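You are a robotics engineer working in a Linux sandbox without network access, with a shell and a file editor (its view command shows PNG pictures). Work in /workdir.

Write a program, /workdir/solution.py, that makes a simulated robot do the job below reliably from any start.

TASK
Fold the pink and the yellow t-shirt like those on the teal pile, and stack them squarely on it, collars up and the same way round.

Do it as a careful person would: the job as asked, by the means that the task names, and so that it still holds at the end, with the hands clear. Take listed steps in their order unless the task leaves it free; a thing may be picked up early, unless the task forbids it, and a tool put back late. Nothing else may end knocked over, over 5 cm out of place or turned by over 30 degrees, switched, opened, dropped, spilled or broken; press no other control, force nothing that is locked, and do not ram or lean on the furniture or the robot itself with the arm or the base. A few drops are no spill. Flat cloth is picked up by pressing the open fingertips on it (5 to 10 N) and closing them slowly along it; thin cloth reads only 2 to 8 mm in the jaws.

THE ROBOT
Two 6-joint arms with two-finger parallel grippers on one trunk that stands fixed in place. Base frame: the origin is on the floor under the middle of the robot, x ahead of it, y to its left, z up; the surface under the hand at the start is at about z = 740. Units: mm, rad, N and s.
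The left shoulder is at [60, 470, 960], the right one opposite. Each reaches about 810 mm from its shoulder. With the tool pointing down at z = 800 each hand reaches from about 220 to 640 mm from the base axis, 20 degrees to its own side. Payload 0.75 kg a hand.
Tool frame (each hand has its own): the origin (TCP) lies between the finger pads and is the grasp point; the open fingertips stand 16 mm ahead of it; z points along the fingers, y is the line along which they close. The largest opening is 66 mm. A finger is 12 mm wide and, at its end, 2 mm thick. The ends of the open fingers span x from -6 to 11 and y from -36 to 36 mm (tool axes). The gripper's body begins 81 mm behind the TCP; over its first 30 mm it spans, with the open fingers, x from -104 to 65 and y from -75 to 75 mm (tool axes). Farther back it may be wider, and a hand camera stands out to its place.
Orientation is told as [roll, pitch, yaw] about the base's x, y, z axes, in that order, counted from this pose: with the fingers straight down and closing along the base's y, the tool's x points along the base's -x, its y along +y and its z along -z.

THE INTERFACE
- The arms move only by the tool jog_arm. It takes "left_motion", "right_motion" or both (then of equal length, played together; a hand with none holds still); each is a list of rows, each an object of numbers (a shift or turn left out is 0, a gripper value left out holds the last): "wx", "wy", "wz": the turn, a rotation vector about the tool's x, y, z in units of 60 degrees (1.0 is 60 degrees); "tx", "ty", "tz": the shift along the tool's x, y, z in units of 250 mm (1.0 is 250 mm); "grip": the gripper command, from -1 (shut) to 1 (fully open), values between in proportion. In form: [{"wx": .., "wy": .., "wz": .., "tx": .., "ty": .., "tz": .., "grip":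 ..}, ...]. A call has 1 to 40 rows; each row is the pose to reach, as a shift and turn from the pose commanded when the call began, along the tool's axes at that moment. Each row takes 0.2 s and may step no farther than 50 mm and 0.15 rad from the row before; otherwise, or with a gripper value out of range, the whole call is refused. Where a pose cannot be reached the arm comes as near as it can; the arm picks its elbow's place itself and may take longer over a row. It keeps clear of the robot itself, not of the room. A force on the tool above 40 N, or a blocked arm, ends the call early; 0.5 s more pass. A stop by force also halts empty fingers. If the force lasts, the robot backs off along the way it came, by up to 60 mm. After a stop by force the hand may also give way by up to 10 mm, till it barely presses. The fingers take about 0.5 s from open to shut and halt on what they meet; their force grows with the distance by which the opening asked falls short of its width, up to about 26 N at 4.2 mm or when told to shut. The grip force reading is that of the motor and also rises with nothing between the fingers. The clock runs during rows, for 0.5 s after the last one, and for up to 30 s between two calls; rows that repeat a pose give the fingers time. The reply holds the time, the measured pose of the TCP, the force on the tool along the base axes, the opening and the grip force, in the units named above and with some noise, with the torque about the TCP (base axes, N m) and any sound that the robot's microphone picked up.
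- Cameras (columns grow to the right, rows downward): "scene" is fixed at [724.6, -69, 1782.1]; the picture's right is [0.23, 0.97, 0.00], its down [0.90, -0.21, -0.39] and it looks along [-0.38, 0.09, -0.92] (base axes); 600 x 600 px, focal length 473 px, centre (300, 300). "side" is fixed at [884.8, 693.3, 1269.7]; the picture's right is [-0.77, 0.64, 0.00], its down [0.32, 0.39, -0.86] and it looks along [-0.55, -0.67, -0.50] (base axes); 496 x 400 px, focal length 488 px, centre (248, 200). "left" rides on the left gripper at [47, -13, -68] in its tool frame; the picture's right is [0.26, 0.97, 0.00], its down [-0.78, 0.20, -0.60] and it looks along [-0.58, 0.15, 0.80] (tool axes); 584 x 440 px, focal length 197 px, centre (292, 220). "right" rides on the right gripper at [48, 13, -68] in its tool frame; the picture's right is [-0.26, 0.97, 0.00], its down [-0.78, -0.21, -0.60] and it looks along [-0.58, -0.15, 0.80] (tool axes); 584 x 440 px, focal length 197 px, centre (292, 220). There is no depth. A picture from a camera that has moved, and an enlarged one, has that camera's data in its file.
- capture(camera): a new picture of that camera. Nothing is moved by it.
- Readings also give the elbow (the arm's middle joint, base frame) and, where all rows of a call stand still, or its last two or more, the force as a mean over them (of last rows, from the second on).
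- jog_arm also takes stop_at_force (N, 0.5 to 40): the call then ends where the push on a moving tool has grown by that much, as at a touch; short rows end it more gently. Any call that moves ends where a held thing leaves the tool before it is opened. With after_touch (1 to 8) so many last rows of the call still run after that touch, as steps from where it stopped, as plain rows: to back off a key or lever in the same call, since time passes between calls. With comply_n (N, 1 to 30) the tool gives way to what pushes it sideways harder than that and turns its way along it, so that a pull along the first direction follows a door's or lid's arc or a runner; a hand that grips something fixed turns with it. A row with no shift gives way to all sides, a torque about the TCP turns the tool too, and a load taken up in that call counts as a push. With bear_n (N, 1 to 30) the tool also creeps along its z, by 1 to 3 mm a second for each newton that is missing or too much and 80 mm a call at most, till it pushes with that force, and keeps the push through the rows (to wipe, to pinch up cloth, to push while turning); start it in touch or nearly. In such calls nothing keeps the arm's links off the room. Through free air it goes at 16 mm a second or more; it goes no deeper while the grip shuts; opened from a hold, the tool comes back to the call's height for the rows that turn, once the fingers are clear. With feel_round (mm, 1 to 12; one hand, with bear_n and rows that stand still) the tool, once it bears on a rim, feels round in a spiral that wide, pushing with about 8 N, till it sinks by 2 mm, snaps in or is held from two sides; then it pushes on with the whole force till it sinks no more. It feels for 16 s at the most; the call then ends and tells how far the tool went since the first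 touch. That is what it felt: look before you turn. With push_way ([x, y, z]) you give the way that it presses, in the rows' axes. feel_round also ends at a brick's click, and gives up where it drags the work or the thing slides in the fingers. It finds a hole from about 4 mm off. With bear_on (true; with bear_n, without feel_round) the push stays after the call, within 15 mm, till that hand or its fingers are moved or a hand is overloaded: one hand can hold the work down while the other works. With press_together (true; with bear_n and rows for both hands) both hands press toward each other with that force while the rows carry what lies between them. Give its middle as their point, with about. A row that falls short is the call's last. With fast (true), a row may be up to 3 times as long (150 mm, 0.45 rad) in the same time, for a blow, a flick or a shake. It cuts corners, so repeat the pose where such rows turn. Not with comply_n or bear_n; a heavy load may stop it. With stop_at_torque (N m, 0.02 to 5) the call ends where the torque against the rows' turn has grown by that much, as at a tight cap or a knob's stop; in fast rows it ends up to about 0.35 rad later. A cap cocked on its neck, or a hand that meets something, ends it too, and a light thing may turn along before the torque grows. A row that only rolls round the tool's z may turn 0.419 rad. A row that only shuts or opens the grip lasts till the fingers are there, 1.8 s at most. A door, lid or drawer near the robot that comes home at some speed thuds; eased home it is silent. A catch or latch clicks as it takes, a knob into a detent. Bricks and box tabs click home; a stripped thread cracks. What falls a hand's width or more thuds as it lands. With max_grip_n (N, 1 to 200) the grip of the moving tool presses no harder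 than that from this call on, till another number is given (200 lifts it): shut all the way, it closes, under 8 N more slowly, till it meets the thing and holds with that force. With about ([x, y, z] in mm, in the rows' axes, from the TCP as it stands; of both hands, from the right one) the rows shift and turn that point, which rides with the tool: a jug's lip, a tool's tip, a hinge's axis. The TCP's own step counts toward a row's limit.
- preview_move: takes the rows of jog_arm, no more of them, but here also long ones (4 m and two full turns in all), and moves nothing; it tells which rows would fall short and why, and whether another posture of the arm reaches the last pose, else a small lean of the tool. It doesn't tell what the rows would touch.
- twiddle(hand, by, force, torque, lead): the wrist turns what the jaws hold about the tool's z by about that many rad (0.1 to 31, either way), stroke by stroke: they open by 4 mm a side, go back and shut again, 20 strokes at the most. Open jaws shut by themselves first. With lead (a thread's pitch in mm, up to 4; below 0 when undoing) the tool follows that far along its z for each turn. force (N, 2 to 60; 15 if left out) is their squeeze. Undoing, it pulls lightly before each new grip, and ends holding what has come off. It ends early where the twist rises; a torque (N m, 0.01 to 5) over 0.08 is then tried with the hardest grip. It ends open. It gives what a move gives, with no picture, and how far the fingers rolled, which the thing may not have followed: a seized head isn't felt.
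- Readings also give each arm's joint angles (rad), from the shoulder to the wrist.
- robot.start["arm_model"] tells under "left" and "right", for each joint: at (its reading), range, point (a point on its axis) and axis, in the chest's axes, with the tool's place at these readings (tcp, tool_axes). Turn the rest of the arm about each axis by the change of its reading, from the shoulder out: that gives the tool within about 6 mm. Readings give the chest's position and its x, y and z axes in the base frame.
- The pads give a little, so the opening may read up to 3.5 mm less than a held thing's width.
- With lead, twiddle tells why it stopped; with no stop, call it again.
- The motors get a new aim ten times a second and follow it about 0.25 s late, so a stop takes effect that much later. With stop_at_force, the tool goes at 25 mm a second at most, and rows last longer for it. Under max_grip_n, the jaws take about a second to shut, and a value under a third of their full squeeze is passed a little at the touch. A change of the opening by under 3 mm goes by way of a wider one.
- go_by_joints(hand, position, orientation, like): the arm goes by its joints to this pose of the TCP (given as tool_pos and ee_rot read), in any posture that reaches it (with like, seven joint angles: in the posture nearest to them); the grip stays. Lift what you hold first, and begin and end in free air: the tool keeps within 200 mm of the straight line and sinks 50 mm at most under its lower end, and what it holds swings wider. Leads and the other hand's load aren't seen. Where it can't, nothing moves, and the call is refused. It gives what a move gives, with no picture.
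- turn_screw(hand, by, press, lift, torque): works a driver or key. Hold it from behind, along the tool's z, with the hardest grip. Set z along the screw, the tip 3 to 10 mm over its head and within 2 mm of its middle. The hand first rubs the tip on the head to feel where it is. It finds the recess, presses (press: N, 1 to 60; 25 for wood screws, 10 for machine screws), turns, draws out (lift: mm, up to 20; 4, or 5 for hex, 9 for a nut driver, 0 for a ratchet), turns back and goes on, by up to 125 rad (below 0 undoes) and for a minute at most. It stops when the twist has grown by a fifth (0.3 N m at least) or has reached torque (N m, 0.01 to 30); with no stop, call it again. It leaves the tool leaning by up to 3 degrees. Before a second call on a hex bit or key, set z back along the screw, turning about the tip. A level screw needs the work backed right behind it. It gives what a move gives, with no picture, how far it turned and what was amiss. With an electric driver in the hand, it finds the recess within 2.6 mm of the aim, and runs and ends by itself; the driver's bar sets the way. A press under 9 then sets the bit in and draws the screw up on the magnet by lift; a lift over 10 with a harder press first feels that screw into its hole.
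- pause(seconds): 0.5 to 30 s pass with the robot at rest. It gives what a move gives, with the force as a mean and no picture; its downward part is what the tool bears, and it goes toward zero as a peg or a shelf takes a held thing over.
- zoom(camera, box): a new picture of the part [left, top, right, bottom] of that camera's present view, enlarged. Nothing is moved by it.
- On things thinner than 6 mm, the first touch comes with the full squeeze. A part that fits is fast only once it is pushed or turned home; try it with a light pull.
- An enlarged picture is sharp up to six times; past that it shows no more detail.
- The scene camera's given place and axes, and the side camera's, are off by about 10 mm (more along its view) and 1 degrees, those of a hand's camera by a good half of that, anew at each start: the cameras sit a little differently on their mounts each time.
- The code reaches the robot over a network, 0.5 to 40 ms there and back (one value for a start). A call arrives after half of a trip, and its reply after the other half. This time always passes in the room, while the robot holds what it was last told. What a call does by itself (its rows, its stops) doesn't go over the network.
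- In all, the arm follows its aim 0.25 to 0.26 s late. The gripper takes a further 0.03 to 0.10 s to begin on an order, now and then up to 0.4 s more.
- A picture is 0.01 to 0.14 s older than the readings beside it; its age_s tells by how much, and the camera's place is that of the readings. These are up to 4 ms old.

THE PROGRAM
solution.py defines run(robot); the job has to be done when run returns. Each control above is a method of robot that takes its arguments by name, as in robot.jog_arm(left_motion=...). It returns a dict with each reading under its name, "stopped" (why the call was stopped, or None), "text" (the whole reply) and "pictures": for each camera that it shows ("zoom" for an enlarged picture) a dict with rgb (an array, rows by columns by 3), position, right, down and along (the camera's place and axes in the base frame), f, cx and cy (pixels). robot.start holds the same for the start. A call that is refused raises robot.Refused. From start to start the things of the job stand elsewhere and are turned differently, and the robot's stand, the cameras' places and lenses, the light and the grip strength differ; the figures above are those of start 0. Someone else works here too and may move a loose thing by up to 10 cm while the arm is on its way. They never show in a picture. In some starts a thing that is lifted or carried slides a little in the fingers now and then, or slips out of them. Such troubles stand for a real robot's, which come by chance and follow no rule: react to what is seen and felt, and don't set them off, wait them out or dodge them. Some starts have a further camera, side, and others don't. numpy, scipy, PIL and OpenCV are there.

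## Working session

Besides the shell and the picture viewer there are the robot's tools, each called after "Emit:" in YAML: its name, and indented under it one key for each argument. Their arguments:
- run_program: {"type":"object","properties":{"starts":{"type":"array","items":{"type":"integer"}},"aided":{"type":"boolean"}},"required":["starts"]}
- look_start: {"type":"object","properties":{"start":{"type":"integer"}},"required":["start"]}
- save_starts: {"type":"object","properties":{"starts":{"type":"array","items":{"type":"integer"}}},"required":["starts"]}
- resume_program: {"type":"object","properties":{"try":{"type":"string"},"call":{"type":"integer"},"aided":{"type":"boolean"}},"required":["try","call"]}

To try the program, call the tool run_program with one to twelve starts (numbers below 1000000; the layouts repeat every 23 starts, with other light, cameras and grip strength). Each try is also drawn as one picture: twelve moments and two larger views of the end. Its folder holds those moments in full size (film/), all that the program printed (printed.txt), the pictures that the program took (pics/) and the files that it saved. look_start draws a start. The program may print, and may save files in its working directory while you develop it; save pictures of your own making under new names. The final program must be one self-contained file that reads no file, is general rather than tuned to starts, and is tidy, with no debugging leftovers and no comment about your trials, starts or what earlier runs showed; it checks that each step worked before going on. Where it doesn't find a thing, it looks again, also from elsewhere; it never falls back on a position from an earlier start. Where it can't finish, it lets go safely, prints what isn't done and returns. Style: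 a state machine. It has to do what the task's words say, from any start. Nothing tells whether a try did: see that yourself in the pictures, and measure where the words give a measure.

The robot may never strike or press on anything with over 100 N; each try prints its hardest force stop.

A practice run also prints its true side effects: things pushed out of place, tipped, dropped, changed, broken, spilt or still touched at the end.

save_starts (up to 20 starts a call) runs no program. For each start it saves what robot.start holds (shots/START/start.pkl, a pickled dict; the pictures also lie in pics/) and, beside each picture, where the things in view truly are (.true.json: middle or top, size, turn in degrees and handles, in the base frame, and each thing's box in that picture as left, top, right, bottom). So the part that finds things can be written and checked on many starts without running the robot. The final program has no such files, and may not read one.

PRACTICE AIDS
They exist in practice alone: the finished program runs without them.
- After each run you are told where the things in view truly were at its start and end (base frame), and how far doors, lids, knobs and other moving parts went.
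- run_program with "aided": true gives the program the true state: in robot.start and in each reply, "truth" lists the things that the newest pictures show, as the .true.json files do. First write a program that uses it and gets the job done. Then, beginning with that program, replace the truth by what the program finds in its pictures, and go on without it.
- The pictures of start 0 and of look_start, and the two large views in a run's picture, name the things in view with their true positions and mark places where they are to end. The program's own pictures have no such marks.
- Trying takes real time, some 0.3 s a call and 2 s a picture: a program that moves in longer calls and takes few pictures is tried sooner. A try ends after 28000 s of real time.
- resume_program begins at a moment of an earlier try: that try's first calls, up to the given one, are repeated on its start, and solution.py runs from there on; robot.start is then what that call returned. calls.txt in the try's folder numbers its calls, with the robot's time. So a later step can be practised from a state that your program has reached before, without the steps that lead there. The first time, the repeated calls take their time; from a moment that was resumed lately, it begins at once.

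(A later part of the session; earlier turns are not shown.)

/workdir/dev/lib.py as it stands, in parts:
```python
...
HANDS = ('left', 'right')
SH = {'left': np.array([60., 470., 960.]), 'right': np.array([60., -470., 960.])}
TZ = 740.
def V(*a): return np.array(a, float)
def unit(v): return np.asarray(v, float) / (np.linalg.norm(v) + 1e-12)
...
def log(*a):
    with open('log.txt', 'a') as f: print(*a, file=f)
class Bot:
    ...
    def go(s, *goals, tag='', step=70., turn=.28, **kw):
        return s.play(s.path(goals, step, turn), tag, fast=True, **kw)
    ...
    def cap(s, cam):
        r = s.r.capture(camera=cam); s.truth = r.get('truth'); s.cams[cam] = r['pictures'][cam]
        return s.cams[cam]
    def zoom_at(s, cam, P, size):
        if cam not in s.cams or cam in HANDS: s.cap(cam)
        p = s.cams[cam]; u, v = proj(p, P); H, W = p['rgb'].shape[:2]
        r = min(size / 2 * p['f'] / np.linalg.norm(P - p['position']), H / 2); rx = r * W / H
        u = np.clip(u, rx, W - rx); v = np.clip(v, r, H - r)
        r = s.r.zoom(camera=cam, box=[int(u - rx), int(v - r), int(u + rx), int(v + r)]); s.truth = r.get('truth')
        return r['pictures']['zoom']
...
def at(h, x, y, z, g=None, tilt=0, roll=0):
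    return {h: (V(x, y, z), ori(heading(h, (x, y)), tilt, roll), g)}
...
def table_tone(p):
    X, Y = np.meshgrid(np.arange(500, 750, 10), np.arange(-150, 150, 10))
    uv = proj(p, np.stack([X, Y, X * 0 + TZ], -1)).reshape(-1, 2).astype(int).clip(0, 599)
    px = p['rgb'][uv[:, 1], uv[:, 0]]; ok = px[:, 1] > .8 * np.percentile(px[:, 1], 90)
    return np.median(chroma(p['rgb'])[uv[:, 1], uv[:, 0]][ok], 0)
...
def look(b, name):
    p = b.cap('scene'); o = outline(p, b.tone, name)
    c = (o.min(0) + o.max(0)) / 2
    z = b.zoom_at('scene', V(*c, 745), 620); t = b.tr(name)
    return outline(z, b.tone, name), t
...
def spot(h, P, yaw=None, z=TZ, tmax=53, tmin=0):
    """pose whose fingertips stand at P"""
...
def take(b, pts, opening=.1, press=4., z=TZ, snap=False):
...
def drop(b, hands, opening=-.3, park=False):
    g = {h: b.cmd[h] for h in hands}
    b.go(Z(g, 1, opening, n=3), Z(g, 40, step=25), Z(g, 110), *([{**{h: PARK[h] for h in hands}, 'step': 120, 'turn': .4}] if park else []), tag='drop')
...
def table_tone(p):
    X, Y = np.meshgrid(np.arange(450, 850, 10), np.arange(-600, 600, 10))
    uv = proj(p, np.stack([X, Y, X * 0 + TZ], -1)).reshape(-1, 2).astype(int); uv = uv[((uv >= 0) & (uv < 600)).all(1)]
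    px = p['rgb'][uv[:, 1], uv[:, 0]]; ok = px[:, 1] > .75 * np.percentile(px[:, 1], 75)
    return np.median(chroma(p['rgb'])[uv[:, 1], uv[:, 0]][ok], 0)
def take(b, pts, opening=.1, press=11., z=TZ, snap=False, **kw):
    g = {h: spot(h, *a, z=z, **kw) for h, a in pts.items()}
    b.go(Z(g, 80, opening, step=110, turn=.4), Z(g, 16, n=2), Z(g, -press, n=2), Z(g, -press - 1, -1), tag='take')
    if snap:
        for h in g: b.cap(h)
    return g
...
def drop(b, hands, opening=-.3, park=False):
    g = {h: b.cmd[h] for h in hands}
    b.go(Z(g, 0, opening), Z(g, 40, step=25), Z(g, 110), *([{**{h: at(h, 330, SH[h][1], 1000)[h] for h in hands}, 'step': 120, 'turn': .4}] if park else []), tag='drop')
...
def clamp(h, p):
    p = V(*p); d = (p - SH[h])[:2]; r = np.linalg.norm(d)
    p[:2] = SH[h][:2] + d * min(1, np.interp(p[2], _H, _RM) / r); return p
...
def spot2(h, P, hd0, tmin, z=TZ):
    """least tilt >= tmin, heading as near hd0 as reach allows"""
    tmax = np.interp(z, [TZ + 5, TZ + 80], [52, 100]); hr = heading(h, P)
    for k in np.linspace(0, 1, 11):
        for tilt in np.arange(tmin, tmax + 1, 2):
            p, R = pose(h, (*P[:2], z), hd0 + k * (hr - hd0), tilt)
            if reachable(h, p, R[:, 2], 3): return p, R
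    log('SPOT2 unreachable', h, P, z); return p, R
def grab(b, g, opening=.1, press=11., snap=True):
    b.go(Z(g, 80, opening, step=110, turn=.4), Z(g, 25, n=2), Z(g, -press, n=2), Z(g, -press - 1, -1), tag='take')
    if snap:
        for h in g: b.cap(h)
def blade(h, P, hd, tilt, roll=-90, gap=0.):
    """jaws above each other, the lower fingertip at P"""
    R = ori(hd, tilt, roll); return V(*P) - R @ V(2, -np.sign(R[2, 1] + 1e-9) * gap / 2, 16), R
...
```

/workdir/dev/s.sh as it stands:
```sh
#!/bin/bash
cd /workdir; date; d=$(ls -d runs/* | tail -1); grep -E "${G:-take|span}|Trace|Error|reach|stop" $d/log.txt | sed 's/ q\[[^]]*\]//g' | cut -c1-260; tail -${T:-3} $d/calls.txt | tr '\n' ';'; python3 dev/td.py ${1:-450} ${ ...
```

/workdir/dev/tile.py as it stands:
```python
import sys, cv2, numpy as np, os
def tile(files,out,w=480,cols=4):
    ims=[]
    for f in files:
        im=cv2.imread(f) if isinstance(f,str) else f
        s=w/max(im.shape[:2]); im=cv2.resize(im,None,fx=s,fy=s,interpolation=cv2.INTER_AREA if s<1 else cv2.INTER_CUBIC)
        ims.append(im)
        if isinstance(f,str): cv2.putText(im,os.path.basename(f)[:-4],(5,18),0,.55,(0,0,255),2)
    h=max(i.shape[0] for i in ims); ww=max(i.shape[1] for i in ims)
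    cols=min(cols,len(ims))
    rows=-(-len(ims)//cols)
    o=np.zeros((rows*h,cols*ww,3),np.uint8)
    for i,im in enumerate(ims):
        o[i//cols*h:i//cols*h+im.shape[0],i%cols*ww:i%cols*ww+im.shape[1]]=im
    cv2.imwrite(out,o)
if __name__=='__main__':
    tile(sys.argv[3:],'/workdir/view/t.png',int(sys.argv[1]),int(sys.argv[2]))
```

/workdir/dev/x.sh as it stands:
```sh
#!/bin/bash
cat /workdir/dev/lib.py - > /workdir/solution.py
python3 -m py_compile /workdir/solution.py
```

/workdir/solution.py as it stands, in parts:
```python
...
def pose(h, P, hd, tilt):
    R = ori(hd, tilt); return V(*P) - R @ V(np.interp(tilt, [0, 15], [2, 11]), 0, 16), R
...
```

```bash
cd /workdir && dev/x.sh <<'E'
@guard
def run(robot):
    b=Bot(robot); b.tone=table_tone(b.cap('scene')); name='yellow'; h='right'
    o,_=look(b,name)
    d=unit(V(1,-1)); q=o[(o@d).argmax()]; P=q-d*22; log('corner',q,P)
    take(b,{h:(P,135)},opening=.3)
    S=lambda x,y,z,**k:{h:spot(h,clamp(h,(x,y,TZ+z))[:2],None,TZ+z,100),'step':55,**k}
    b.go(S(P[0]-20,P[1]+10,100),S(480,20,200),S(500,-50,300)); b.zoom_at('side',V(500,-50,900),500)
    b.go(S(600,-200,330)); b.zoom_at('side',V(600,-200,900),500)
    C=V(690,-440); u=unit(V(107,90)); A=C+u*135; B=C-u*120
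    b.go(S(*A,42+275)); b.zoom_at('scene',V(720,-420,850),500)
    b.go(*[S(*(A+(B-A)*k),42+z,step=45) for k,z in ((.15,230),(.5,145),(.8,70),(1,25))],tag='lay')
    drop(b,[h],park=True);  b.zoom_at('scene',V(695,-445,790),450)
E
```

```text
(no output)
```

Emit:
resume_program:
  try: "028_start15"
  call: 68

```text
start 15: the program ran to its end; ended at 129 s after 14 calls; force stops 0; side effects: none; picture: runs/032_start15/film.png
truly, at the start (base frame, mm): pink t-shirt middle [441.0, 371.0, 766.0], its own corners (two of the hem, then the upper outer ends) [[460.0, 367.0, 741.0], [418.0, 419.0, 741.0], [392.0, 452.0, 745.0], [516.0, 306.0, 741.0]], the middle of its top edge [426.0, 485.0, 741.0], 24% lying open; yellow t-shirt middle [434.0, -359.0, 766.0], its own corners (two of the hem, then the upper outer ends) [[421.0, -346.0, 741.0], [427.0, -413.0, 741.0], [432.0, -454.0, 745.0], [406.0, -264.0, 741.0]], the middle of its top edge [386.0, -463.0, 741.0], 24% lying open
truly, at the end (base frame, mm): pink t-shirt middle [441.0, 371.0, 766.0], its own corners (two of the hem, then the upper outer ends) [[460.0, 367.0, 741.0], [418.0, 419.0, 741.0], [392.0, 452.0, 745.0], [516.0, 306.0, 741.0]], the middle of its top edge [426.0, 485.0, 741.0], 24% lying open; yellow t-shirt middle [689.0, -418.0, 795.0], its own corners (two of the hem, then the upper outer ends) [[733.0, -347.0, 777.0], [705.0, -482.0, 792.0], [721.0, -473.0, 794.0], [742.0, -283.0, 741.0]], the middle of its top edge [806.0, -433.0, 783.0], 28% lying open; folded teal t-shirt middle [695.0, -445.0, 771.0], turned -89.0 degrees; folded teal t-shirt middle [705.0, -441.0, 750.0], turned -91.0 degrees
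```

```bash
cd /workdir && Z=785 dev/s.sh 360 5
```

```text
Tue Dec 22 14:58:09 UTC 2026
[10|117.9] take(10) r:[502.7  36.4 767.6] e[ 1.2  9.5 20.5] a1.6 F[-12.4 -14.3  10.8] w2.7  
80 126.0 s jog_arm;81 128.8 s jog_arm;82 128.8 s zoom;
```

View /workdir/view/t.png

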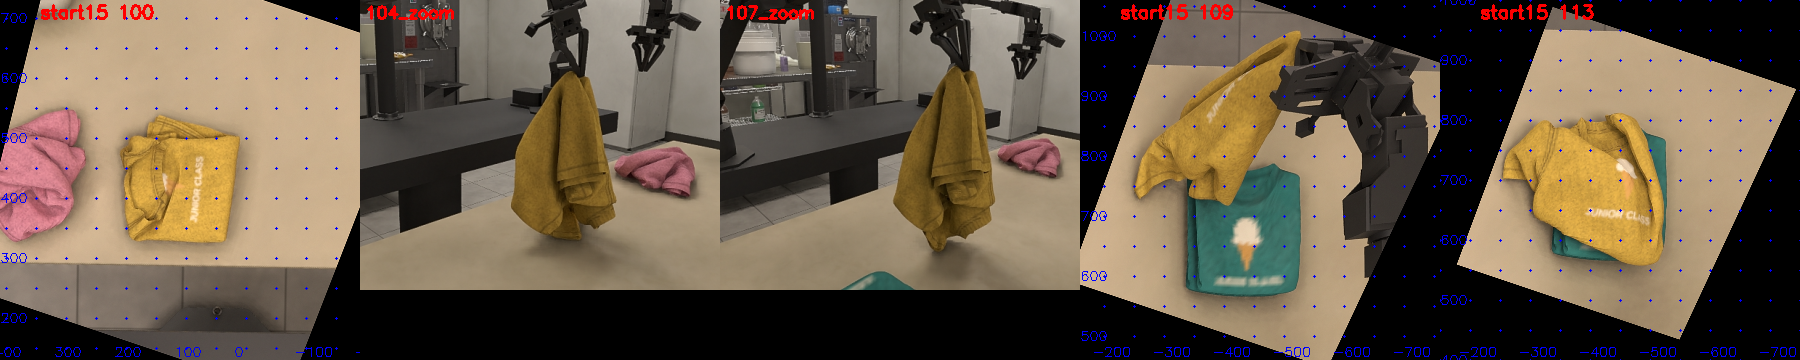

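```bash
cd /workdir
dev/x.sh <<'E'
@guard
def run(robot):
    b=Bot(robot); b.tone=table_tone(b.cap('scene')); name='yellow'
    o,_=look(b,name)
    c=lambda d:o[(o@unit(d)).argmax()]-unit(d)*20
    N,F=c(V(-1,1)),c(V(1,1)); log(N,F)
    g={'left':spot2('left',N,-75,46),'right':spot2('right',F,70,30)}
    grab(b,g,opening=.2); b.zoom_at('side',V(430,0,800),500)
    w=np.linalg.norm(N-F)/2+2
    def P(x,y,z,a,**k):
        d=V(np.cos(np.radians(a)),np.sin(np.radians(a)))*w
        return {'left':spot2('left',V(x,y)-d,-70,46,TZ+z),'right':spot2('right',V(x,y)+d,70,40,TZ+z),'step':50,**k}
    m=(N+F)/2
    b.go(P(m[0],m[1]-25,90,0),P(m[0],m[1]-90,190,0),P(m[0]+20,m[1]-120,240,-20),tag='take'); b.zoom_at('side',V(450,-40,870),500)
    b.go(P(520,-40,245,-55),P(590,-40,245,-90),tag='take'); b.zoom_at('side',V(590,-40,870),500)
    b.go(P(550,-40,185,-90),P(470,-40,100,-90),P(390,-40,20,-90),tag='take')
    drop(b,HANDS,park=True); b.zoom_at('side',V(490,-40,770),400); look(b,name)
E
```

```text
(no output)
```

Emit:
resume_program:
  try: "025_start15"
  call: 63

```text
start 15: the program ran to its end; ended at 131 s after 17 calls; force stops 0; side effects: none; picture: runs/033_start15/film.png
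truly, at the start (base frame, mm): pink t-shirt middle [441.0, 371.0, 766.0], its own corners (two of the hem, then the upper outer ends) [[460.0, 367.0, 741.0], [418.0, 419.0, 741.0], [392.0, 452.0, 745.0], [516.0, 306.0, 741.0]], the middle of its top edge [426.0, 485.0, 741.0], 24% lying open; yellow t-shirt middle [434.0, -359.0, 766.0], its own corners (two of the hem, then the upper outer ends) [[421.0, -346.0, 741.0], [427.0, -413.0, 741.0], [432.0, -454.0, 745.0], [406.0, -264.0, 741.0]], the middle of its top edge [386.0, -463.0, 741.0], 24% lying open
truly, at the end (base frame, mm): pink t-shirt middle [441.0, 371.0, 766.0], its own corners (two of the hem, then the upper outer ends) [[460.0, 367.0, 741.0], [418.0, 419.0, 741.0], [392.0, 452.0, 745.0], [516.0, 306.0, 741.0]], the middle of its top edge [426.0, 485.0, 741.0], 24% lying open; yellow t-shirt middle [439.0, -64.0, 756.0], its own corners (two of the hem, then the upper outer ends) [[528.0, 36.0, 747.0], [492.0, -177.0, 742.0], [499.0, -115.0, 760.0], [490.0, -53.0, 752.0]], the middle of its top edge [547.0, -29.0, 742.0], 33% lying open; folded teal t-shirt middle [695.0, -445.0, 771.0], turned -89.0 degrees; folded teal t-shirt middle [705.0, -441.0, 750.0], turned -91.0 degrees
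```

```bash
cd /workdir && SIZE=450 dev/s.sh 400 4
```

```text
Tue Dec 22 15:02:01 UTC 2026
SPOT2 unreachable left [349.6  49.5] 740.0
[11|117.0] take(11) l:[353.3  47.2 763.7] e[ 7.  -7.1 17.2] a2.2 F[-3.2  6.4 16.1] w5.0 r:[491.6  75.9 765.3] e[-4.6 12.  17.9] a1.6 F[-13.8 -11.8  11.7] w3.6  
SPOT2 unreachable left [347.2  31.9] 830.0
[29|119.4] take(8) l:[371.8 -30.3 983.5] e[  1.4   3.2 -15.5] a1.6 F[ 1.2  0.  -6.2] w4.5 r:[509.5 -83.8 989.8] e[-4.   6.9 -9.5] a1.6 F[10.   8.6 -0.4] w3.0  
[37|121.2] take(6) l:[ 575.9   26.4 1000. ] e[-12.8 -13.   -4. ] a1.5 F[-19.1   8.4  -5.1] w4.4 r:[ 580.4 -107.5 1004.1] e[-9.  10.  -0.2] a1.5 F[-17.1  -6.2  -4.3] w3.0  
SPOT2 unreachable left [390.   35.8] 760.0
SPOT2 unreachable right [ 390.  -115.8] 760.0
[51|123.7] take(8) l:[377.4  26.8 786.3] e[ -7.2 -16.1   9.1] a2.1 F[ 2.7 -7.6  3.5] w4.6 r:[ 385.  -109.   790.6] e[ 1.1 13.3 13.4] a2.2 F[3.9 7.4 3.7] w3.4  
78 131.0 s zoom;79 131.1 s capture;80 131.2 s zoom;
```

View /workdir/view/t.png

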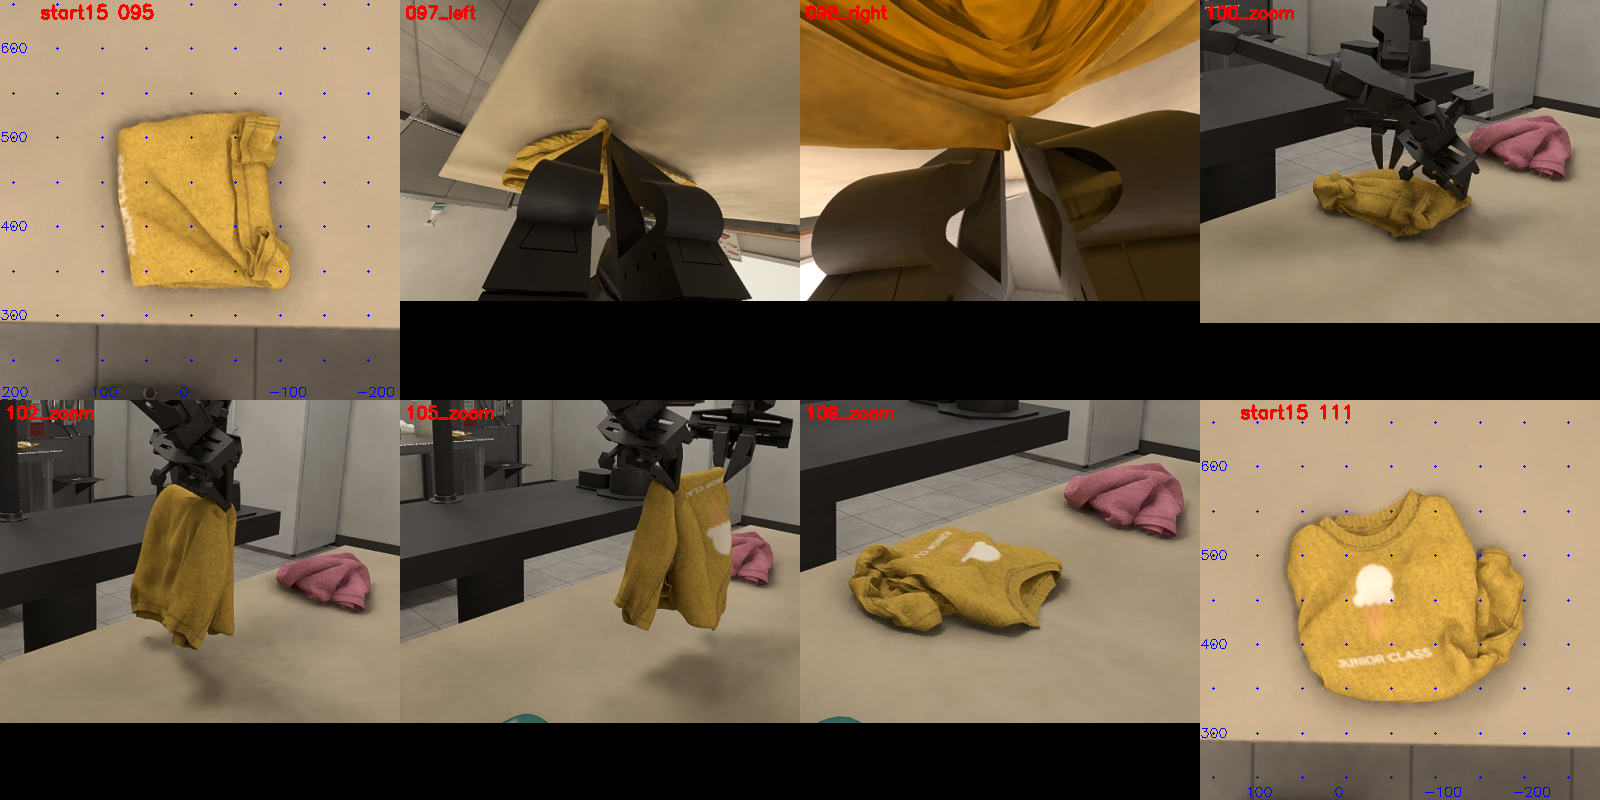

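```bash
cd /workdir; ls runs/028_start15; sed 's/ q\[[^]]*\]//g; s/ F\[[^]]*\]//g' runs/028_start15/log.txt | cut -c1-220; sed -n 50,70p runs/028_start15/calls.txt | tr '\n' ';'; SIZE=600 python3 dev/td.py 360 5 $(ls runs/028_start15/pics/*zoom.png)
```

```text
calls.txt
cmd.pkl
film
film.png
log.txt
pics
printed.txt
solution.py
resync 0.03414213562372333
[0|97.0] sync l:[334.8 469.9 998.2] e[ 4.8 -0.1 -1.8] a0.7 w23.2 r:[ 332.2 -467.7  997.4] e[ 2.2  2.3 -2.6] a1.0 w23.0  
[5|99.4] take(9) l:[439.5 145.4 757.2] e[ 2.5 -4.6 13.2] a1.2 w2.5  
[11|100.6] (3) l:[437.6 250.5 758.6] e[ 0.6 -4.5 -3.4] a0.5 w2.2  
[20|102.9] drop(8) l:[332.3 467.5 996.2] e[ 2.3 -2.5 -3.8] a0.8 w23.4  
span [np.float64(-131.8155783032976), np.float64(-147.97482851209782)]
[31|106.4] take(11) l:[ 367.5 -132.3  761.5] e[ 8.5 -4.2 14.5] a1.5 w4.0 r:[ 488.4 -142.1  758.1] e[-0.1  4.4 10.7] a1.3 w4.1  
[41|107.8] lift(4) l:[ 360.6 -136.   918.5] e[  1.6   2.1 -20.5] a1.7 w3.9 r:[ 483.7 -155.5  926.7] e[ -4.8   1.  -12.7] a1.7 w3.4  
span 136.68372566026338
SPOT2 unreachable left (360, np.float64(106.36905445889536)) 845.5884572681199
SPOT2 unreachable left (360, np.float64(134.998410553709)) 803.974092991657
SPOT2 unreachable left (360, np.float64(144.76335076466347)) 758.0
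[64|111.2] fold(12) l:[355.6 150.  779.3] e[ 1.3 -0.9  3.8] a0.6 w3.9 r:[477.9 130.2 781.9] e[-7.5  8.2  5.8] a1.1 w3.7  
[80|114.4] drop(11) l:[327.7 466.3 994.9] e[-2.3 -3.7 -5.1] a1.4 w22.9 r:[ 327.9 -467.1  993.9] e[-2.1  2.9 -6.1] a1.3 w22.8  
50 94.4 s jog_arm;51 97.0 s jog_arm;52 97.0 s capture;53 99.4 s jog_arm;54 100.6 s jog_arm;55 102.9 s jog_arm;56 103.0 s capture;57 103.0 s zoom;58 106.4 s jog_arm;59 106.4 s capture;60 106.5 s capture;61 107.8 s jog_arm;62 107.9 s capture;63 107.9 s zoom;64 108.0 s capture;65 108.0 s zoom;66 111.2 s jog_arm;67 111.2 s zoom;68 114.4 s jog_arm;69 114.4 s capture;70 114.5 s zoom;
```

View /workdir/view/t.png

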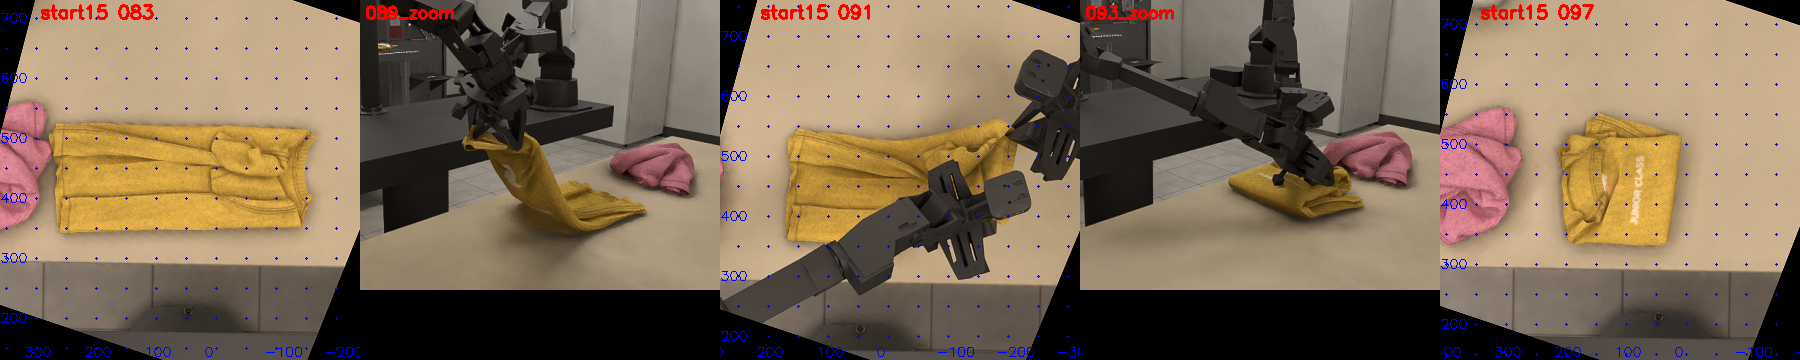

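```bash
cd /workdir && sed -n '/^@guard/,$p' runs/028_start15/solution.py | tail -22; dev/x.sh <<'E'
@guard
def run(robot):
    b=Bot(robot); b.tone=table_tone(b.cap('scene')); name='yellow'
    def P(y,z,k,**kw): return {'left':pose('left',(356,y,TZ+z),-72,46+25*k),'right':spot2('right',V(505,y-5),60,30-30*k,TZ+z),'step':45,**kw}
    b.go(P(-110,225,0),P(-40,205,.3),P(30,150,.7),P(75,85,1),tag='take'); b.zoom_at('side',V(430,30,800),400)
    drop(b,HANDS,park=True); b.zoom_at('side',V(430,30,770),400); look(b,name)
E
```

```text
@guard
def run(robot):
    b=Bot(robot); b.tone=table_tone(b.cap('scene')); name='yellow'; h='left'
    take(b,{h:((435,150),90)}); b.go({h:spot(h,(435,255),90,TZ+6),'step':40}); drop(b,[h],park=True)
    O,t=look(b,name)
    ys=[O[np.abs(O[:,0]-x)<5][:,1].min()+14 for x in (360,492)]; log('span',ys)
    P=lambda y,z,xn=360,xf=488,**k:{'left':spot2('left',(xn,y+ys[0]-np.mean(ys)),-75,46,TZ+z),'right':spot2('right',(xf,y+ys[1]-np.mean(ys)),70,30,TZ+z),**k}
    y0=np.mean(ys)
    grab(b,P(y0,0),.3)
    b.go(P(y0-20,40),P(y0-20,130),P(y0-10,180),tag='lift'); b.zoom_at('side',V(440,-50,880),500)
    O,t=look(b,name); yc=O[:,1].max()-35; log('span',yc)
    b.go(*[P(yc-(yc-y0+10)*(1-np.sin(a)),180*np.cos(a)+18*np.sin(a),step=45) for a in np.radians([20,40,60,75,90])],tag='fold')
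    b.zoom_at('side',V(440,0,850),500)
    drop(b,HANDS,park=True); look(b,name)
```

Emit:
resume_program:
  try: "028_start15"
  call: 61

```text
start 15: the program ran to its end; ended at 114 s after 8 calls; force stops 0; side effects: none; picture: runs/034_start15/film.png
truly, at the start (base frame, mm): pink t-shirt middle [441.0, 371.0, 766.0], its own corners (two of the hem, then the upper outer ends) [[460.0, 367.0, 741.0], [418.0, 419.0, 741.0], [392.0, 452.0, 745.0], [516.0, 306.0, 741.0]], the middle of its top edge [426.0, 485.0, 741.0], 24% lying open; yellow t-shirt middle [434.0, -359.0, 766.0], its own corners (two of the hem, then the upper outer ends) [[421.0, -346.0, 741.0], [427.0, -413.0, 741.0], [432.0, -454.0, 745.0], [406.0, -264.0, 741.0]], the middle of its top edge [386.0, -463.0, 741.0], 24% lying open
truly, at the end (base frame, mm): pink t-shirt middle [441.0, 371.0, 766.0], its own corners (two of the hem, then the upper outer ends) [[460.0, 367.0, 741.0], [418.0, 419.0, 741.0], [392.0, 452.0, 745.0], [516.0, 306.0, 741.0]], the middle of its top edge [426.0, 485.0, 741.0], 24% lying open; yellow t-shirt middle [440.0, 75.0, 757.0], its own corners (two of the hem, then the upper outer ends) [[415.0, 143.0, 746.0], [530.0, 136.0, 752.0], [532.0, 79.0, 765.0], [459.0, 135.0, 761.0]], the middle of its top edge [465.0, 73.0, 769.0], 23% lying open; folded teal t-shirt middle [695.0, -445.0, 771.0], turned -89.0 degrees; folded teal t-shirt middle [705.0, -441.0, 750.0], turned -91.0 degrees
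```

```bash
cd /workdir && T=5 SIZE=400 dev/s.sh 450 3
```

```text
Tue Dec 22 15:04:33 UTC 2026
[11|110.4] take(9) l:[361.4  86.  847.7] e[9.  0.  7.1] a1.7 F[ 4.  -2.4  4.2] w3.9 r:[493.2  76.9 842.5] e[-11.9   6.8  -1.9] a1.7 F[-10.3  -9.1   2.1] w3.9  
65 110.5 s zoom;66 113.6 s jog_arm;67 113.7 s zoom;68 113.7 s capture;69 113.8 s zoom;
```

View /workdir/view/t.png

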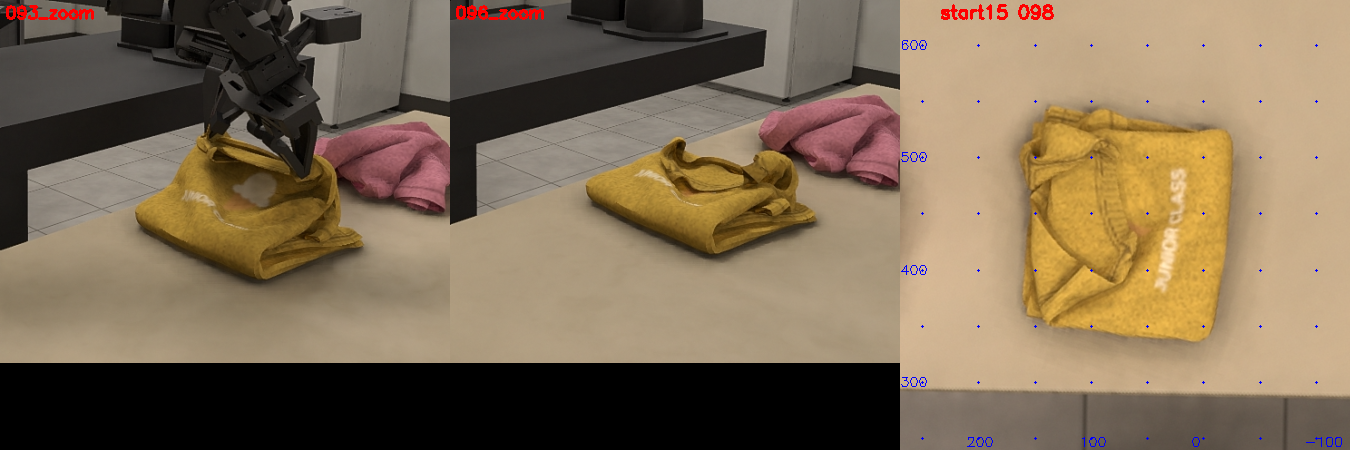

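```bash
cd /workdir; dev/x.sh <<'E'
@guard
def run(robot):
    b=Bot(robot); b.tone=table_tone(b.cap('scene')); name='yellow'; h='right'
    o,_=look(b,name); x=428; y=o[np.abs(o[:,0]-x)<10][:,1].min(); log('span',y)
    g=take(b,{h:((x,y+10),90)},opening=1,press=8,snap=True)
    R=g[h][1]
    b.go({h:(V(x,y+20,TZ+100),R),'step':40},{h:(V(x,y+80,TZ+250),R),'step':45},tag='take'); b.zoom_at('side',V(440,0,880),450)
    b.go({h:blade(h,(480,-150,TZ+270),0,0),'step':45}); b.zoom_at('side',V(480,-150,900),450)
    y=-440
    b.go({h:blade(h,(605,y,782+215),0,0)},{'n':3}); b.zoom_at('scene',V(660,y,850),450)
    b.go(*[{h:blade(h,(x,y,782+z),0,0),'step':35} for x,z in ((610,175),(680,145),(740,90),(775,35))],tag='take'); b.cap(h); b.zoom_at('scene',V(695,y,790),400)
    p,R=b.cmd[h]
    b.go({h:(p,R,.3)},{h:(p+V(15,0,30),R),'step':25},{h:(p+V(15,0,120),R)},at(h,330,-470,1000)); b.zoom_at('scene',V(695,y,790),400)
E
```

```text
(no output)
```

Emit:
resume_program:
  try: "025_start15"
  call: 63

```text
start 15: the program ran to its end; ended at 129 s after 17 calls; force stops 0; side effects: none; picture: runs/035_start15/film.png
truly, at the start (base frame, mm): pink t-shirt middle [441.0, 371.0, 766.0], its own corners (two of the hem, then the upper outer ends) [[460.0, 367.0, 741.0], [418.0, 419.0, 741.0], [392.0, 452.0, 745.0], [516.0, 306.0, 741.0]], the middle of its top edge [426.0, 485.0, 741.0], 24% lying open; yellow t-shirt middle [434.0, -359.0, 766.0], its own corners (two of the hem, then the upper outer ends) [[421.0, -346.0, 741.0], [427.0, -413.0, 741.0], [432.0, -454.0, 745.0], [406.0, -264.0, 741.0]], the middle of its top edge [386.0, -463.0, 741.0], 24% lying open
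truly, at the end (base frame, mm): pink t-shirt middle [441.0, 371.0, 766.0], its own corners (two of the hem, then the upper outer ends) [[460.0, 367.0, 741.0], [418.0, 419.0, 741.0], [392.0, 452.0, 745.0], [516.0, 306.0, 741.0]], the middle of its top edge [426.0, 485.0, 741.0], 24% lying open; yellow t-shirt middle [640.0, -392.0, 782.0], its own corners (two of the hem, then the upper outer ends) [[708.0, -350.0, 783.0], [763.0, -487.0, 783.0], [561.0, -367.0, 757.0], [553.0, -377.0, 745.0]], the middle of its top edge [502.0, -334.0, 742.0], 33% lying open; folded teal t-shirt middle [695.0, -445.0, 771.0], turned -89.0 degrees; folded teal t-shirt middle [705.0, -441.0, 750.0], turned -91.0 degrees
```

```bash
cd /workdir && Z=785 SIZE=450 dev/s.sh 400 4
```

```text
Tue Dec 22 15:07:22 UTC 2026
span -89.96855162587582
[10|116.7] take(9) r:[432.2 -71.8 760.7] e[ 2.2  8.2 13.7] a1.6 F[-7.5 -8.7  8.7] w6.8  
[20|118.7] take(7) r:[428.5 -12.9 991.2] e[ 0.5 -2.9  1.2] a0.4 F[-13.2 -17.4  -6.2] w6.6  
[52|125.9] take(10) r:[ 772.9 -438.9  825.7] e[-2.1  3.1 -7.3] a1.6 F[11.2  0.2  1.2] w5.4  
78 126.0 s zoom;79 129.4 s jog_arm;80 129.4 s zoom;
```

View /workdir/view/t.png

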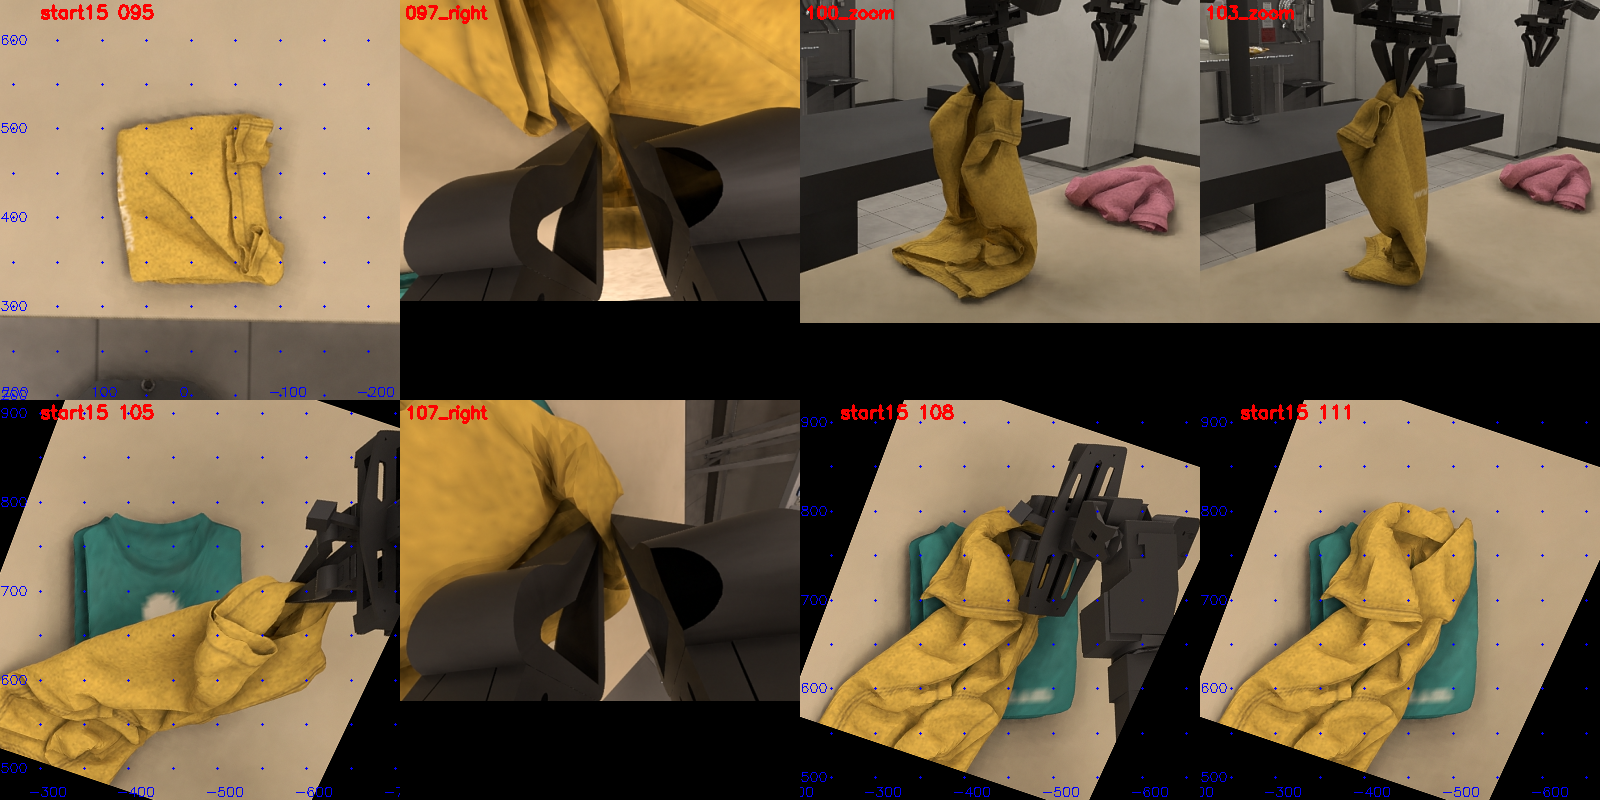

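```bash
cd /workdir; dev/x.sh <<'E'
def teal(b):
    b.cap('scene'); log('span',[(t['centre'],t.get('turn_deg',t.get('yaw_deg')),) for t in b.truth if 'teal' in t['name']])
@guard
def run(robot):
    b=Bot(robot); b.tone=table_tone(b.cap('scene')); h='right'
    log([t for t in b.truth if 'teal' in t['name']]); teal(b)
    S=lambda x,y,z,g=None,hd=0,t=15,**k:{h:(*pose(h,(x,y,z),hd,t),g),**k}
    b.go(S(630,-445,860,1),S(630,-445,795,n=2),S(630,-445,768,n=2),tag='take'); b.cap(h); teal(b)
    b.go(S(530,-445,768,step=25),tag='take'); teal(b)
    b.go(S(400,-330,768,step=25),tag='take'); teal(b); b.cap(h)
    b.go(S(400,-330,768,hd=30,turn=.1),tag='take'); teal(b)
    b.go(S(400,-330,768,hd=0,turn=.1),tag='take'); teal(b)
    b.go(S(400,-330,860),S(325,-330,860,t=45),S(325,-330,752,t=45),tag='take'); b.cap(h); b.zoom_at('side',V(430,-330,800),400)
    b.go(S(500,-330,752,t=45,step=25),tag='take'); teal(b); b.zoom_at('scene',V(600,-330,780),400)
E
```

```text
(no output)
```

Emit:
resume_program:
  try: "034_start15"
  call: 66
  aided: true

```text
start 15: the program ran to its end; ended at 128 s after 21 calls; force stops 0; side effects: shirt pile was pushed out of place; shirt pile is still touched; shirt pile is still touched; picture: runs/036_start15/film.png
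truly, at the start (base frame, mm): pink t-shirt middle [441.0, 371.0, 766.0], its own corners (two of the hem, then the upper outer ends) [[460.0, 367.0, 741.0], [418.0, 419.0, 741.0], [392.0, 452.0, 745.0], [516.0, 306.0, 741.0]], the middle of its top edge [426.0, 485.0, 741.0], 24% lying open; yellow t-shirt middle [434.0, -359.0, 766.0], its own corners (two of the hem, then the upper outer ends) [[421.0, -346.0, 741.0], [427.0, -413.0, 741.0], [432.0, -454.0, 745.0], [406.0, -264.0, 741.0]], the middle of its top edge [386.0, -463.0, 741.0], 24% lying open
truly, at the end (base frame, mm): pink t-shirt middle [441.0, 371.0, 766.0], its own corners (two of the hem, then the upper outer ends) [[460.0, 367.0, 741.0], [418.0, 419.0, 741.0], [392.0, 452.0, 745.0], [516.0, 306.0, 741.0]], the middle of its top edge [426.0, 485.0, 741.0], 24% lying open; yellow t-shirt middle [440.0, 75.0, 757.0], its own corners (two of the hem, then the upper outer ends) [[415.0, 143.0, 746.0], [530.0, 136.0, 752.0], [532.0, 79.0, 765.0], [459.0, 135.0, 761.0]], the middle of its top edge [465.0, 73.0, 769.0], 23% lying open; folded teal t-shirt middle [599.0, -363.0, 750.0], turned -112.0 degrees; folded teal t-shirt middle [622.0, -368.0, 771.0], turned -101.0 degrees
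```

```bash
cd /workdir && G="take|span|teal" Z=785 SIZE=450 dev/s.sh 400 5; grep teal runs/036*/log.txt | cut -c1-900
```

```text
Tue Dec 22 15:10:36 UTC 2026
[{'name': 'folded teal t-shirt', 'centre': [695.0, -445.0, 771.0], 'size': [189.0, 229.0, 21.0], 'yaw': -89.0, 'tilt': 0, 'foot_top_z': [761.0, 782.0]}, {'name': 'folded teal t-shirt', 'centre': [705.0, -441.0, 750.0], 'size': [189.0, 229.0, 21.0], 'yaw': -91.
span [([695.0, -445.0, 771.0], None), ([705.0, -441.0, 750.0], None)]
[3|116.1] take(9) r:[ 639.3 -442.8  797. ] e[ 2.8  2.2 10.7] a1.2 F[-0.9 -1.4 10. ] w65.7  
span [([696.0, -445.0, 768.0], None), ([706.0, -440.0, 750.0], None)]
[6|117.8] take(5) r:[ 548.1 -441.8  797. ] e[11.6  3.2 10.7] a2.3 F[11.9 -0.7  7. ] w65.7  
span [([606.0, -446.0, 768.0], None), ([616.0, -443.0, 750.0], None)]
[9|119.8] take(7) r:[ 419.9 -329.8  795.9] e[13.4  0.2  9.6] a2.0 F[ 9.5 -1.1  9.2] w66.0  
span [([483.0, -349.0, 768.0], None), ([492.0, -353.0, 750.0], None)]
[13|121.6] take(6) r:[ 411.7 -323.3  795.5] e[6.1 3.5 9.2] a1.8 F[-1.8 -2.1 12.9] w65.9  
span [([491.0, -337.0, 768.0], None), ([501.0, -341.0, 750.0], None)]
[15|123.4] take(6) r:[ 414.5 -324.   796.3] e[ 8.  6. 10.] a2.6 F[-1.1 -3.3 10.6] w65.3  
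span [([479.0, -349.0, 768.0], None), ([489.0, -350.0, 750.0], None)]
[18|125.3] take(6) r:[ 320.2 -327.3  775.4] e[-1.3  2.7  4.3] a0.9 F[-6.8 -4.5  2.1] w65.6  
[22|127.4] take(7) r:[ 493.6 -321.   778.3] e[-2.9  9.   7.2] a1.3 F[-8.9 -2.2  6.6] w65.6  
span [([599.0, -363.0, 750.0], None), ([622.0, -367.0, 771.0], None)]
85 127.4 s jog_arm;86 127.5 s capture;87 127.5 s zoom;[{'name': 'folded teal t-shirt', 'centre': [695.0, -445.0, 771.0], 'size': [189.0, 229.0, 21.0], 'yaw': -89.0, 'tilt': 0, 'foot_top_z': [761.0, 782.0]}, {'name': 'folded teal t-shirt', 'centre': [705.0, -441.0, 750.0], 'size': [189.0, 229.0, 21.0], 'yaw': -91.0, 'tilt': 0, 'foot_top_z': [738.0, 762.0]}]
```

View /workdir/view/t.png

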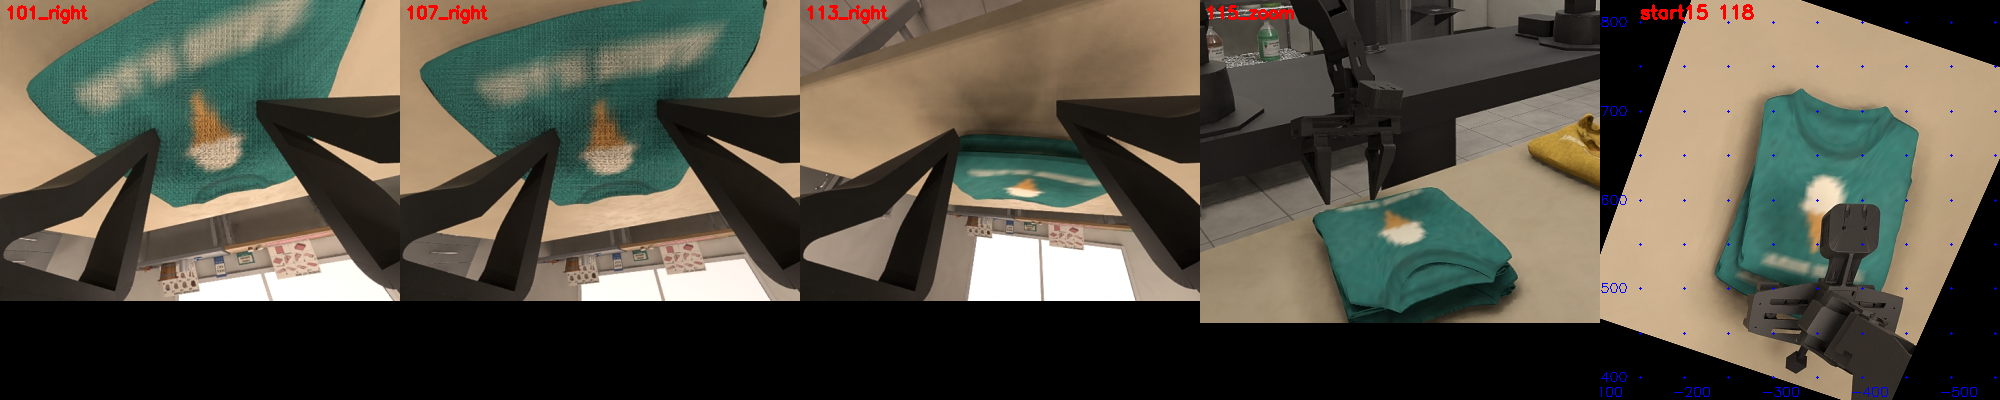

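```bash
cd /workdir; dev/x.sh <<'E'
@guard
def run(robot):
    b=Bot(robot); b.tone=table_tone(b.cap('scene')); name='yellow'
    def P(x,y,z,a,w=78,**k):
        d=V(np.cos(np.radians(a)),np.sin(np.radians(a)))*w
        return {'left':spot2('left',V(x,y)-d,-72,46,TZ+z),'right':spot2('right',V(x,y)+d,72,40,TZ+z),'step':70,'turn':.4,**k}
    b.go(P(450,-110,290,-15),P(520,-80,380,-55),P(600,-40,440,-90),tag='take'); b.zoom_at('side',V(590,-40,960),600)
    b.go(P(560,-40,390,-90),P(400,-40,235,-90),tag='take'); b.zoom_at('side',V(490,-40,850),500)
    b.go(P(410,-40,185,-90),P(480,-40,160,-90),P(545,-40,95,-90),P(575,-40,25,-90),tag='take'); b.zoom_at('side',V(490,-40,800),400)
    drop(b,HANDS,park=True); b.zoom_at('side',V(490,-40,770),400); look(b,name)
E
```

```text
(no output)
```

Emit:
resume_program:
  try: "028_start15"
  call: 61

```text
start 15: the program ran to its end; ended at 117 s after 12 calls; force stops 0; side effects: none; picture: runs/037_start15/film.png
truly, at the start (base frame, mm): pink t-shirt middle [441.0, 371.0, 766.0], its own corners (two of the hem, then the upper outer ends) [[460.0, 367.0, 741.0], [418.0, 419.0, 741.0], [392.0, 452.0, 745.0], [516.0, 306.0, 741.0]], the middle of its top edge [426.0, 485.0, 741.0], 24% lying open; yellow t-shirt middle [434.0, -359.0, 766.0], its own corners (two of the hem, then the upper outer ends) [[421.0, -346.0, 741.0], [427.0, -413.0, 741.0], [432.0, -454.0, 745.0], [406.0, -264.0, 741.0]], the middle of its top edge [386.0, -463.0, 741.0], 24% lying open
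truly, at the end (base frame, mm): pink t-shirt middle [441.0, 371.0, 766.0], its own corners (two of the hem, then the upper outer ends) [[460.0, 367.0, 741.0], [418.0, 419.0, 741.0], [392.0, 452.0, 745.0], [516.0, 306.0, 741.0]], the middle of its top edge [426.0, 485.0, 741.0], 24% lying open; yellow t-shirt middle [515.0, -5.0, 755.0], its own corners (two of the hem, then the upper outer ends) [[574.0, 127.0, 753.0], [585.0, -34.0, 751.0], [559.0, -86.0, 752.0], [532.0, 16.0, 755.0]], the middle of its top edge [600.0, -69.0, 783.0], 30% lying open; folded teal t-shirt middle [695.0, -445.0, 771.0], turned -89.0 degrees; folded teal t-shirt middle [705.0, -441.0, 750.0], turned -91.0 degrees
```

```bash
cd /workdir && G=take SIZE=450 dev/s.sh 360 5; cp view/t.png view/a.png; dev/x.sh <<'E'
@guard
def run(robot):
    b=Bot(robot); b.tone=table_tone(b.cap('scene')); name='yellow'
    L=lambda y,z,g=None,**k:{'left':(*pose('left',(420,y,TZ+z),-75,35),g),**k}
    R=lambda y,z,g=None,**k:{'right':(*pose('right',(420,y,TZ+z),75,45),g),**k}
    b.go({**L(110,110,1),**R(45,110,1)},{**L(100,20),**R(45,0),'step':30},tag='take'); b.zoom_at('side',V(430,100,800),400)
    b.go(L(200,18,step=25),tag='take'); b.zoom_at('side',V(430,100,800),400)
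    b.go(L(270,18,step=25),L(290,80),R(45,90),tag='take'); b.zoom_at('side',V(430,100,800),400)
    b.go({h: at(h, 330, SH[h][1], 1000)[h] for h in HANDS}); look(b,name)
E
```

```text
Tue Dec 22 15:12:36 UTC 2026
[10|110.4] take(8) l:[ 586.2   38.1 1188.5] e[ -9.5 -13.1  -5.1] a1.9 F[-15.3   3.5  -3.7] w3.9 r:[ 587.4 -116.7 1194.5] e[-9.1 12.  -1.3] a2.0 F[-18.4  -2.1  -7.5] w3.9  
[17|112.1] take(5) l:[394.4  34.3 989.5] e[-4.4 -7.4 -4.5] a1.3 F[  9.5 -11.9  -1.3] w3.9 r:[ 396.3 -114.7  992.5] e[-3.1  5.1 -1.8] a1.2 F[10.1 11.8 -0.2] w3.9  
[25|114.2] take(7) l:[562.7  32.2 784.8] e[-11.1  -9.5   0.8] a1.3 F[-13.9   5.8   5.4] w4.0 r:[ 564.9 -109.6  786.9] e[-9.5 10.2  2.6] a1.4 F[-12.9  -2.9   4.2] w3.9  
71 117.1 s zoom;72 117.2 s capture;73 117.2 s zoom;
```

Emit:
resume_program:
  try: "028_start15"
  call: 68

```text
start 15: the program ran to its end; ended at 123 s after 11 calls; force stops 0; side effects: none; picture: runs/038_start15/film.png
truly, at the start (base frame, mm): pink t-shirt middle [441.0, 371.0, 766.0], its own corners (two of the hem, then the upper outer ends) [[460.0, 367.0, 741.0], [418.0, 419.0, 741.0], [392.0, 452.0, 745.0], [516.0, 306.0, 741.0]], the middle of its top edge [426.0, 485.0, 741.0], 24% lying open; yellow t-shirt middle [434.0, -359.0, 766.0], its own corners (two of the hem, then the upper outer ends) [[421.0, -346.0, 741.0], [427.0, -413.0, 741.0], [432.0, -454.0, 745.0], [406.0, -264.0, 741.0]], the middle of its top edge [386.0, -463.0, 741.0], 24% lying open
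truly, at the end (base frame, mm): pink t-shirt middle [441.0, 371.0, 766.0], its own corners (two of the hem, then the upper outer ends) [[460.0, 367.0, 741.0], [418.0, 419.0, 741.0], [392.0, 452.0, 745.0], [516.0, 306.0, 741.0]], the middle of its top edge [426.0, 485.0, 741.0], 24% lying open; yellow t-shirt middle [432.0, 124.0, 751.0], its own corners (two of the hem, then the upper outer ends) [[424.0, 168.0, 746.0], [535.0, 150.0, 753.0], [509.0, 125.0, 767.0], [451.0, 190.0, 755.0]], the middle of its top edge [449.0, 255.0, 744.0], 32% lying open; folded teal t-shirt middle [695.0, -445.0, 771.0], turned -89.0 degrees; folded teal t-shirt middle [705.0, -441.0, 750.0], turned -91.0 degrees
```

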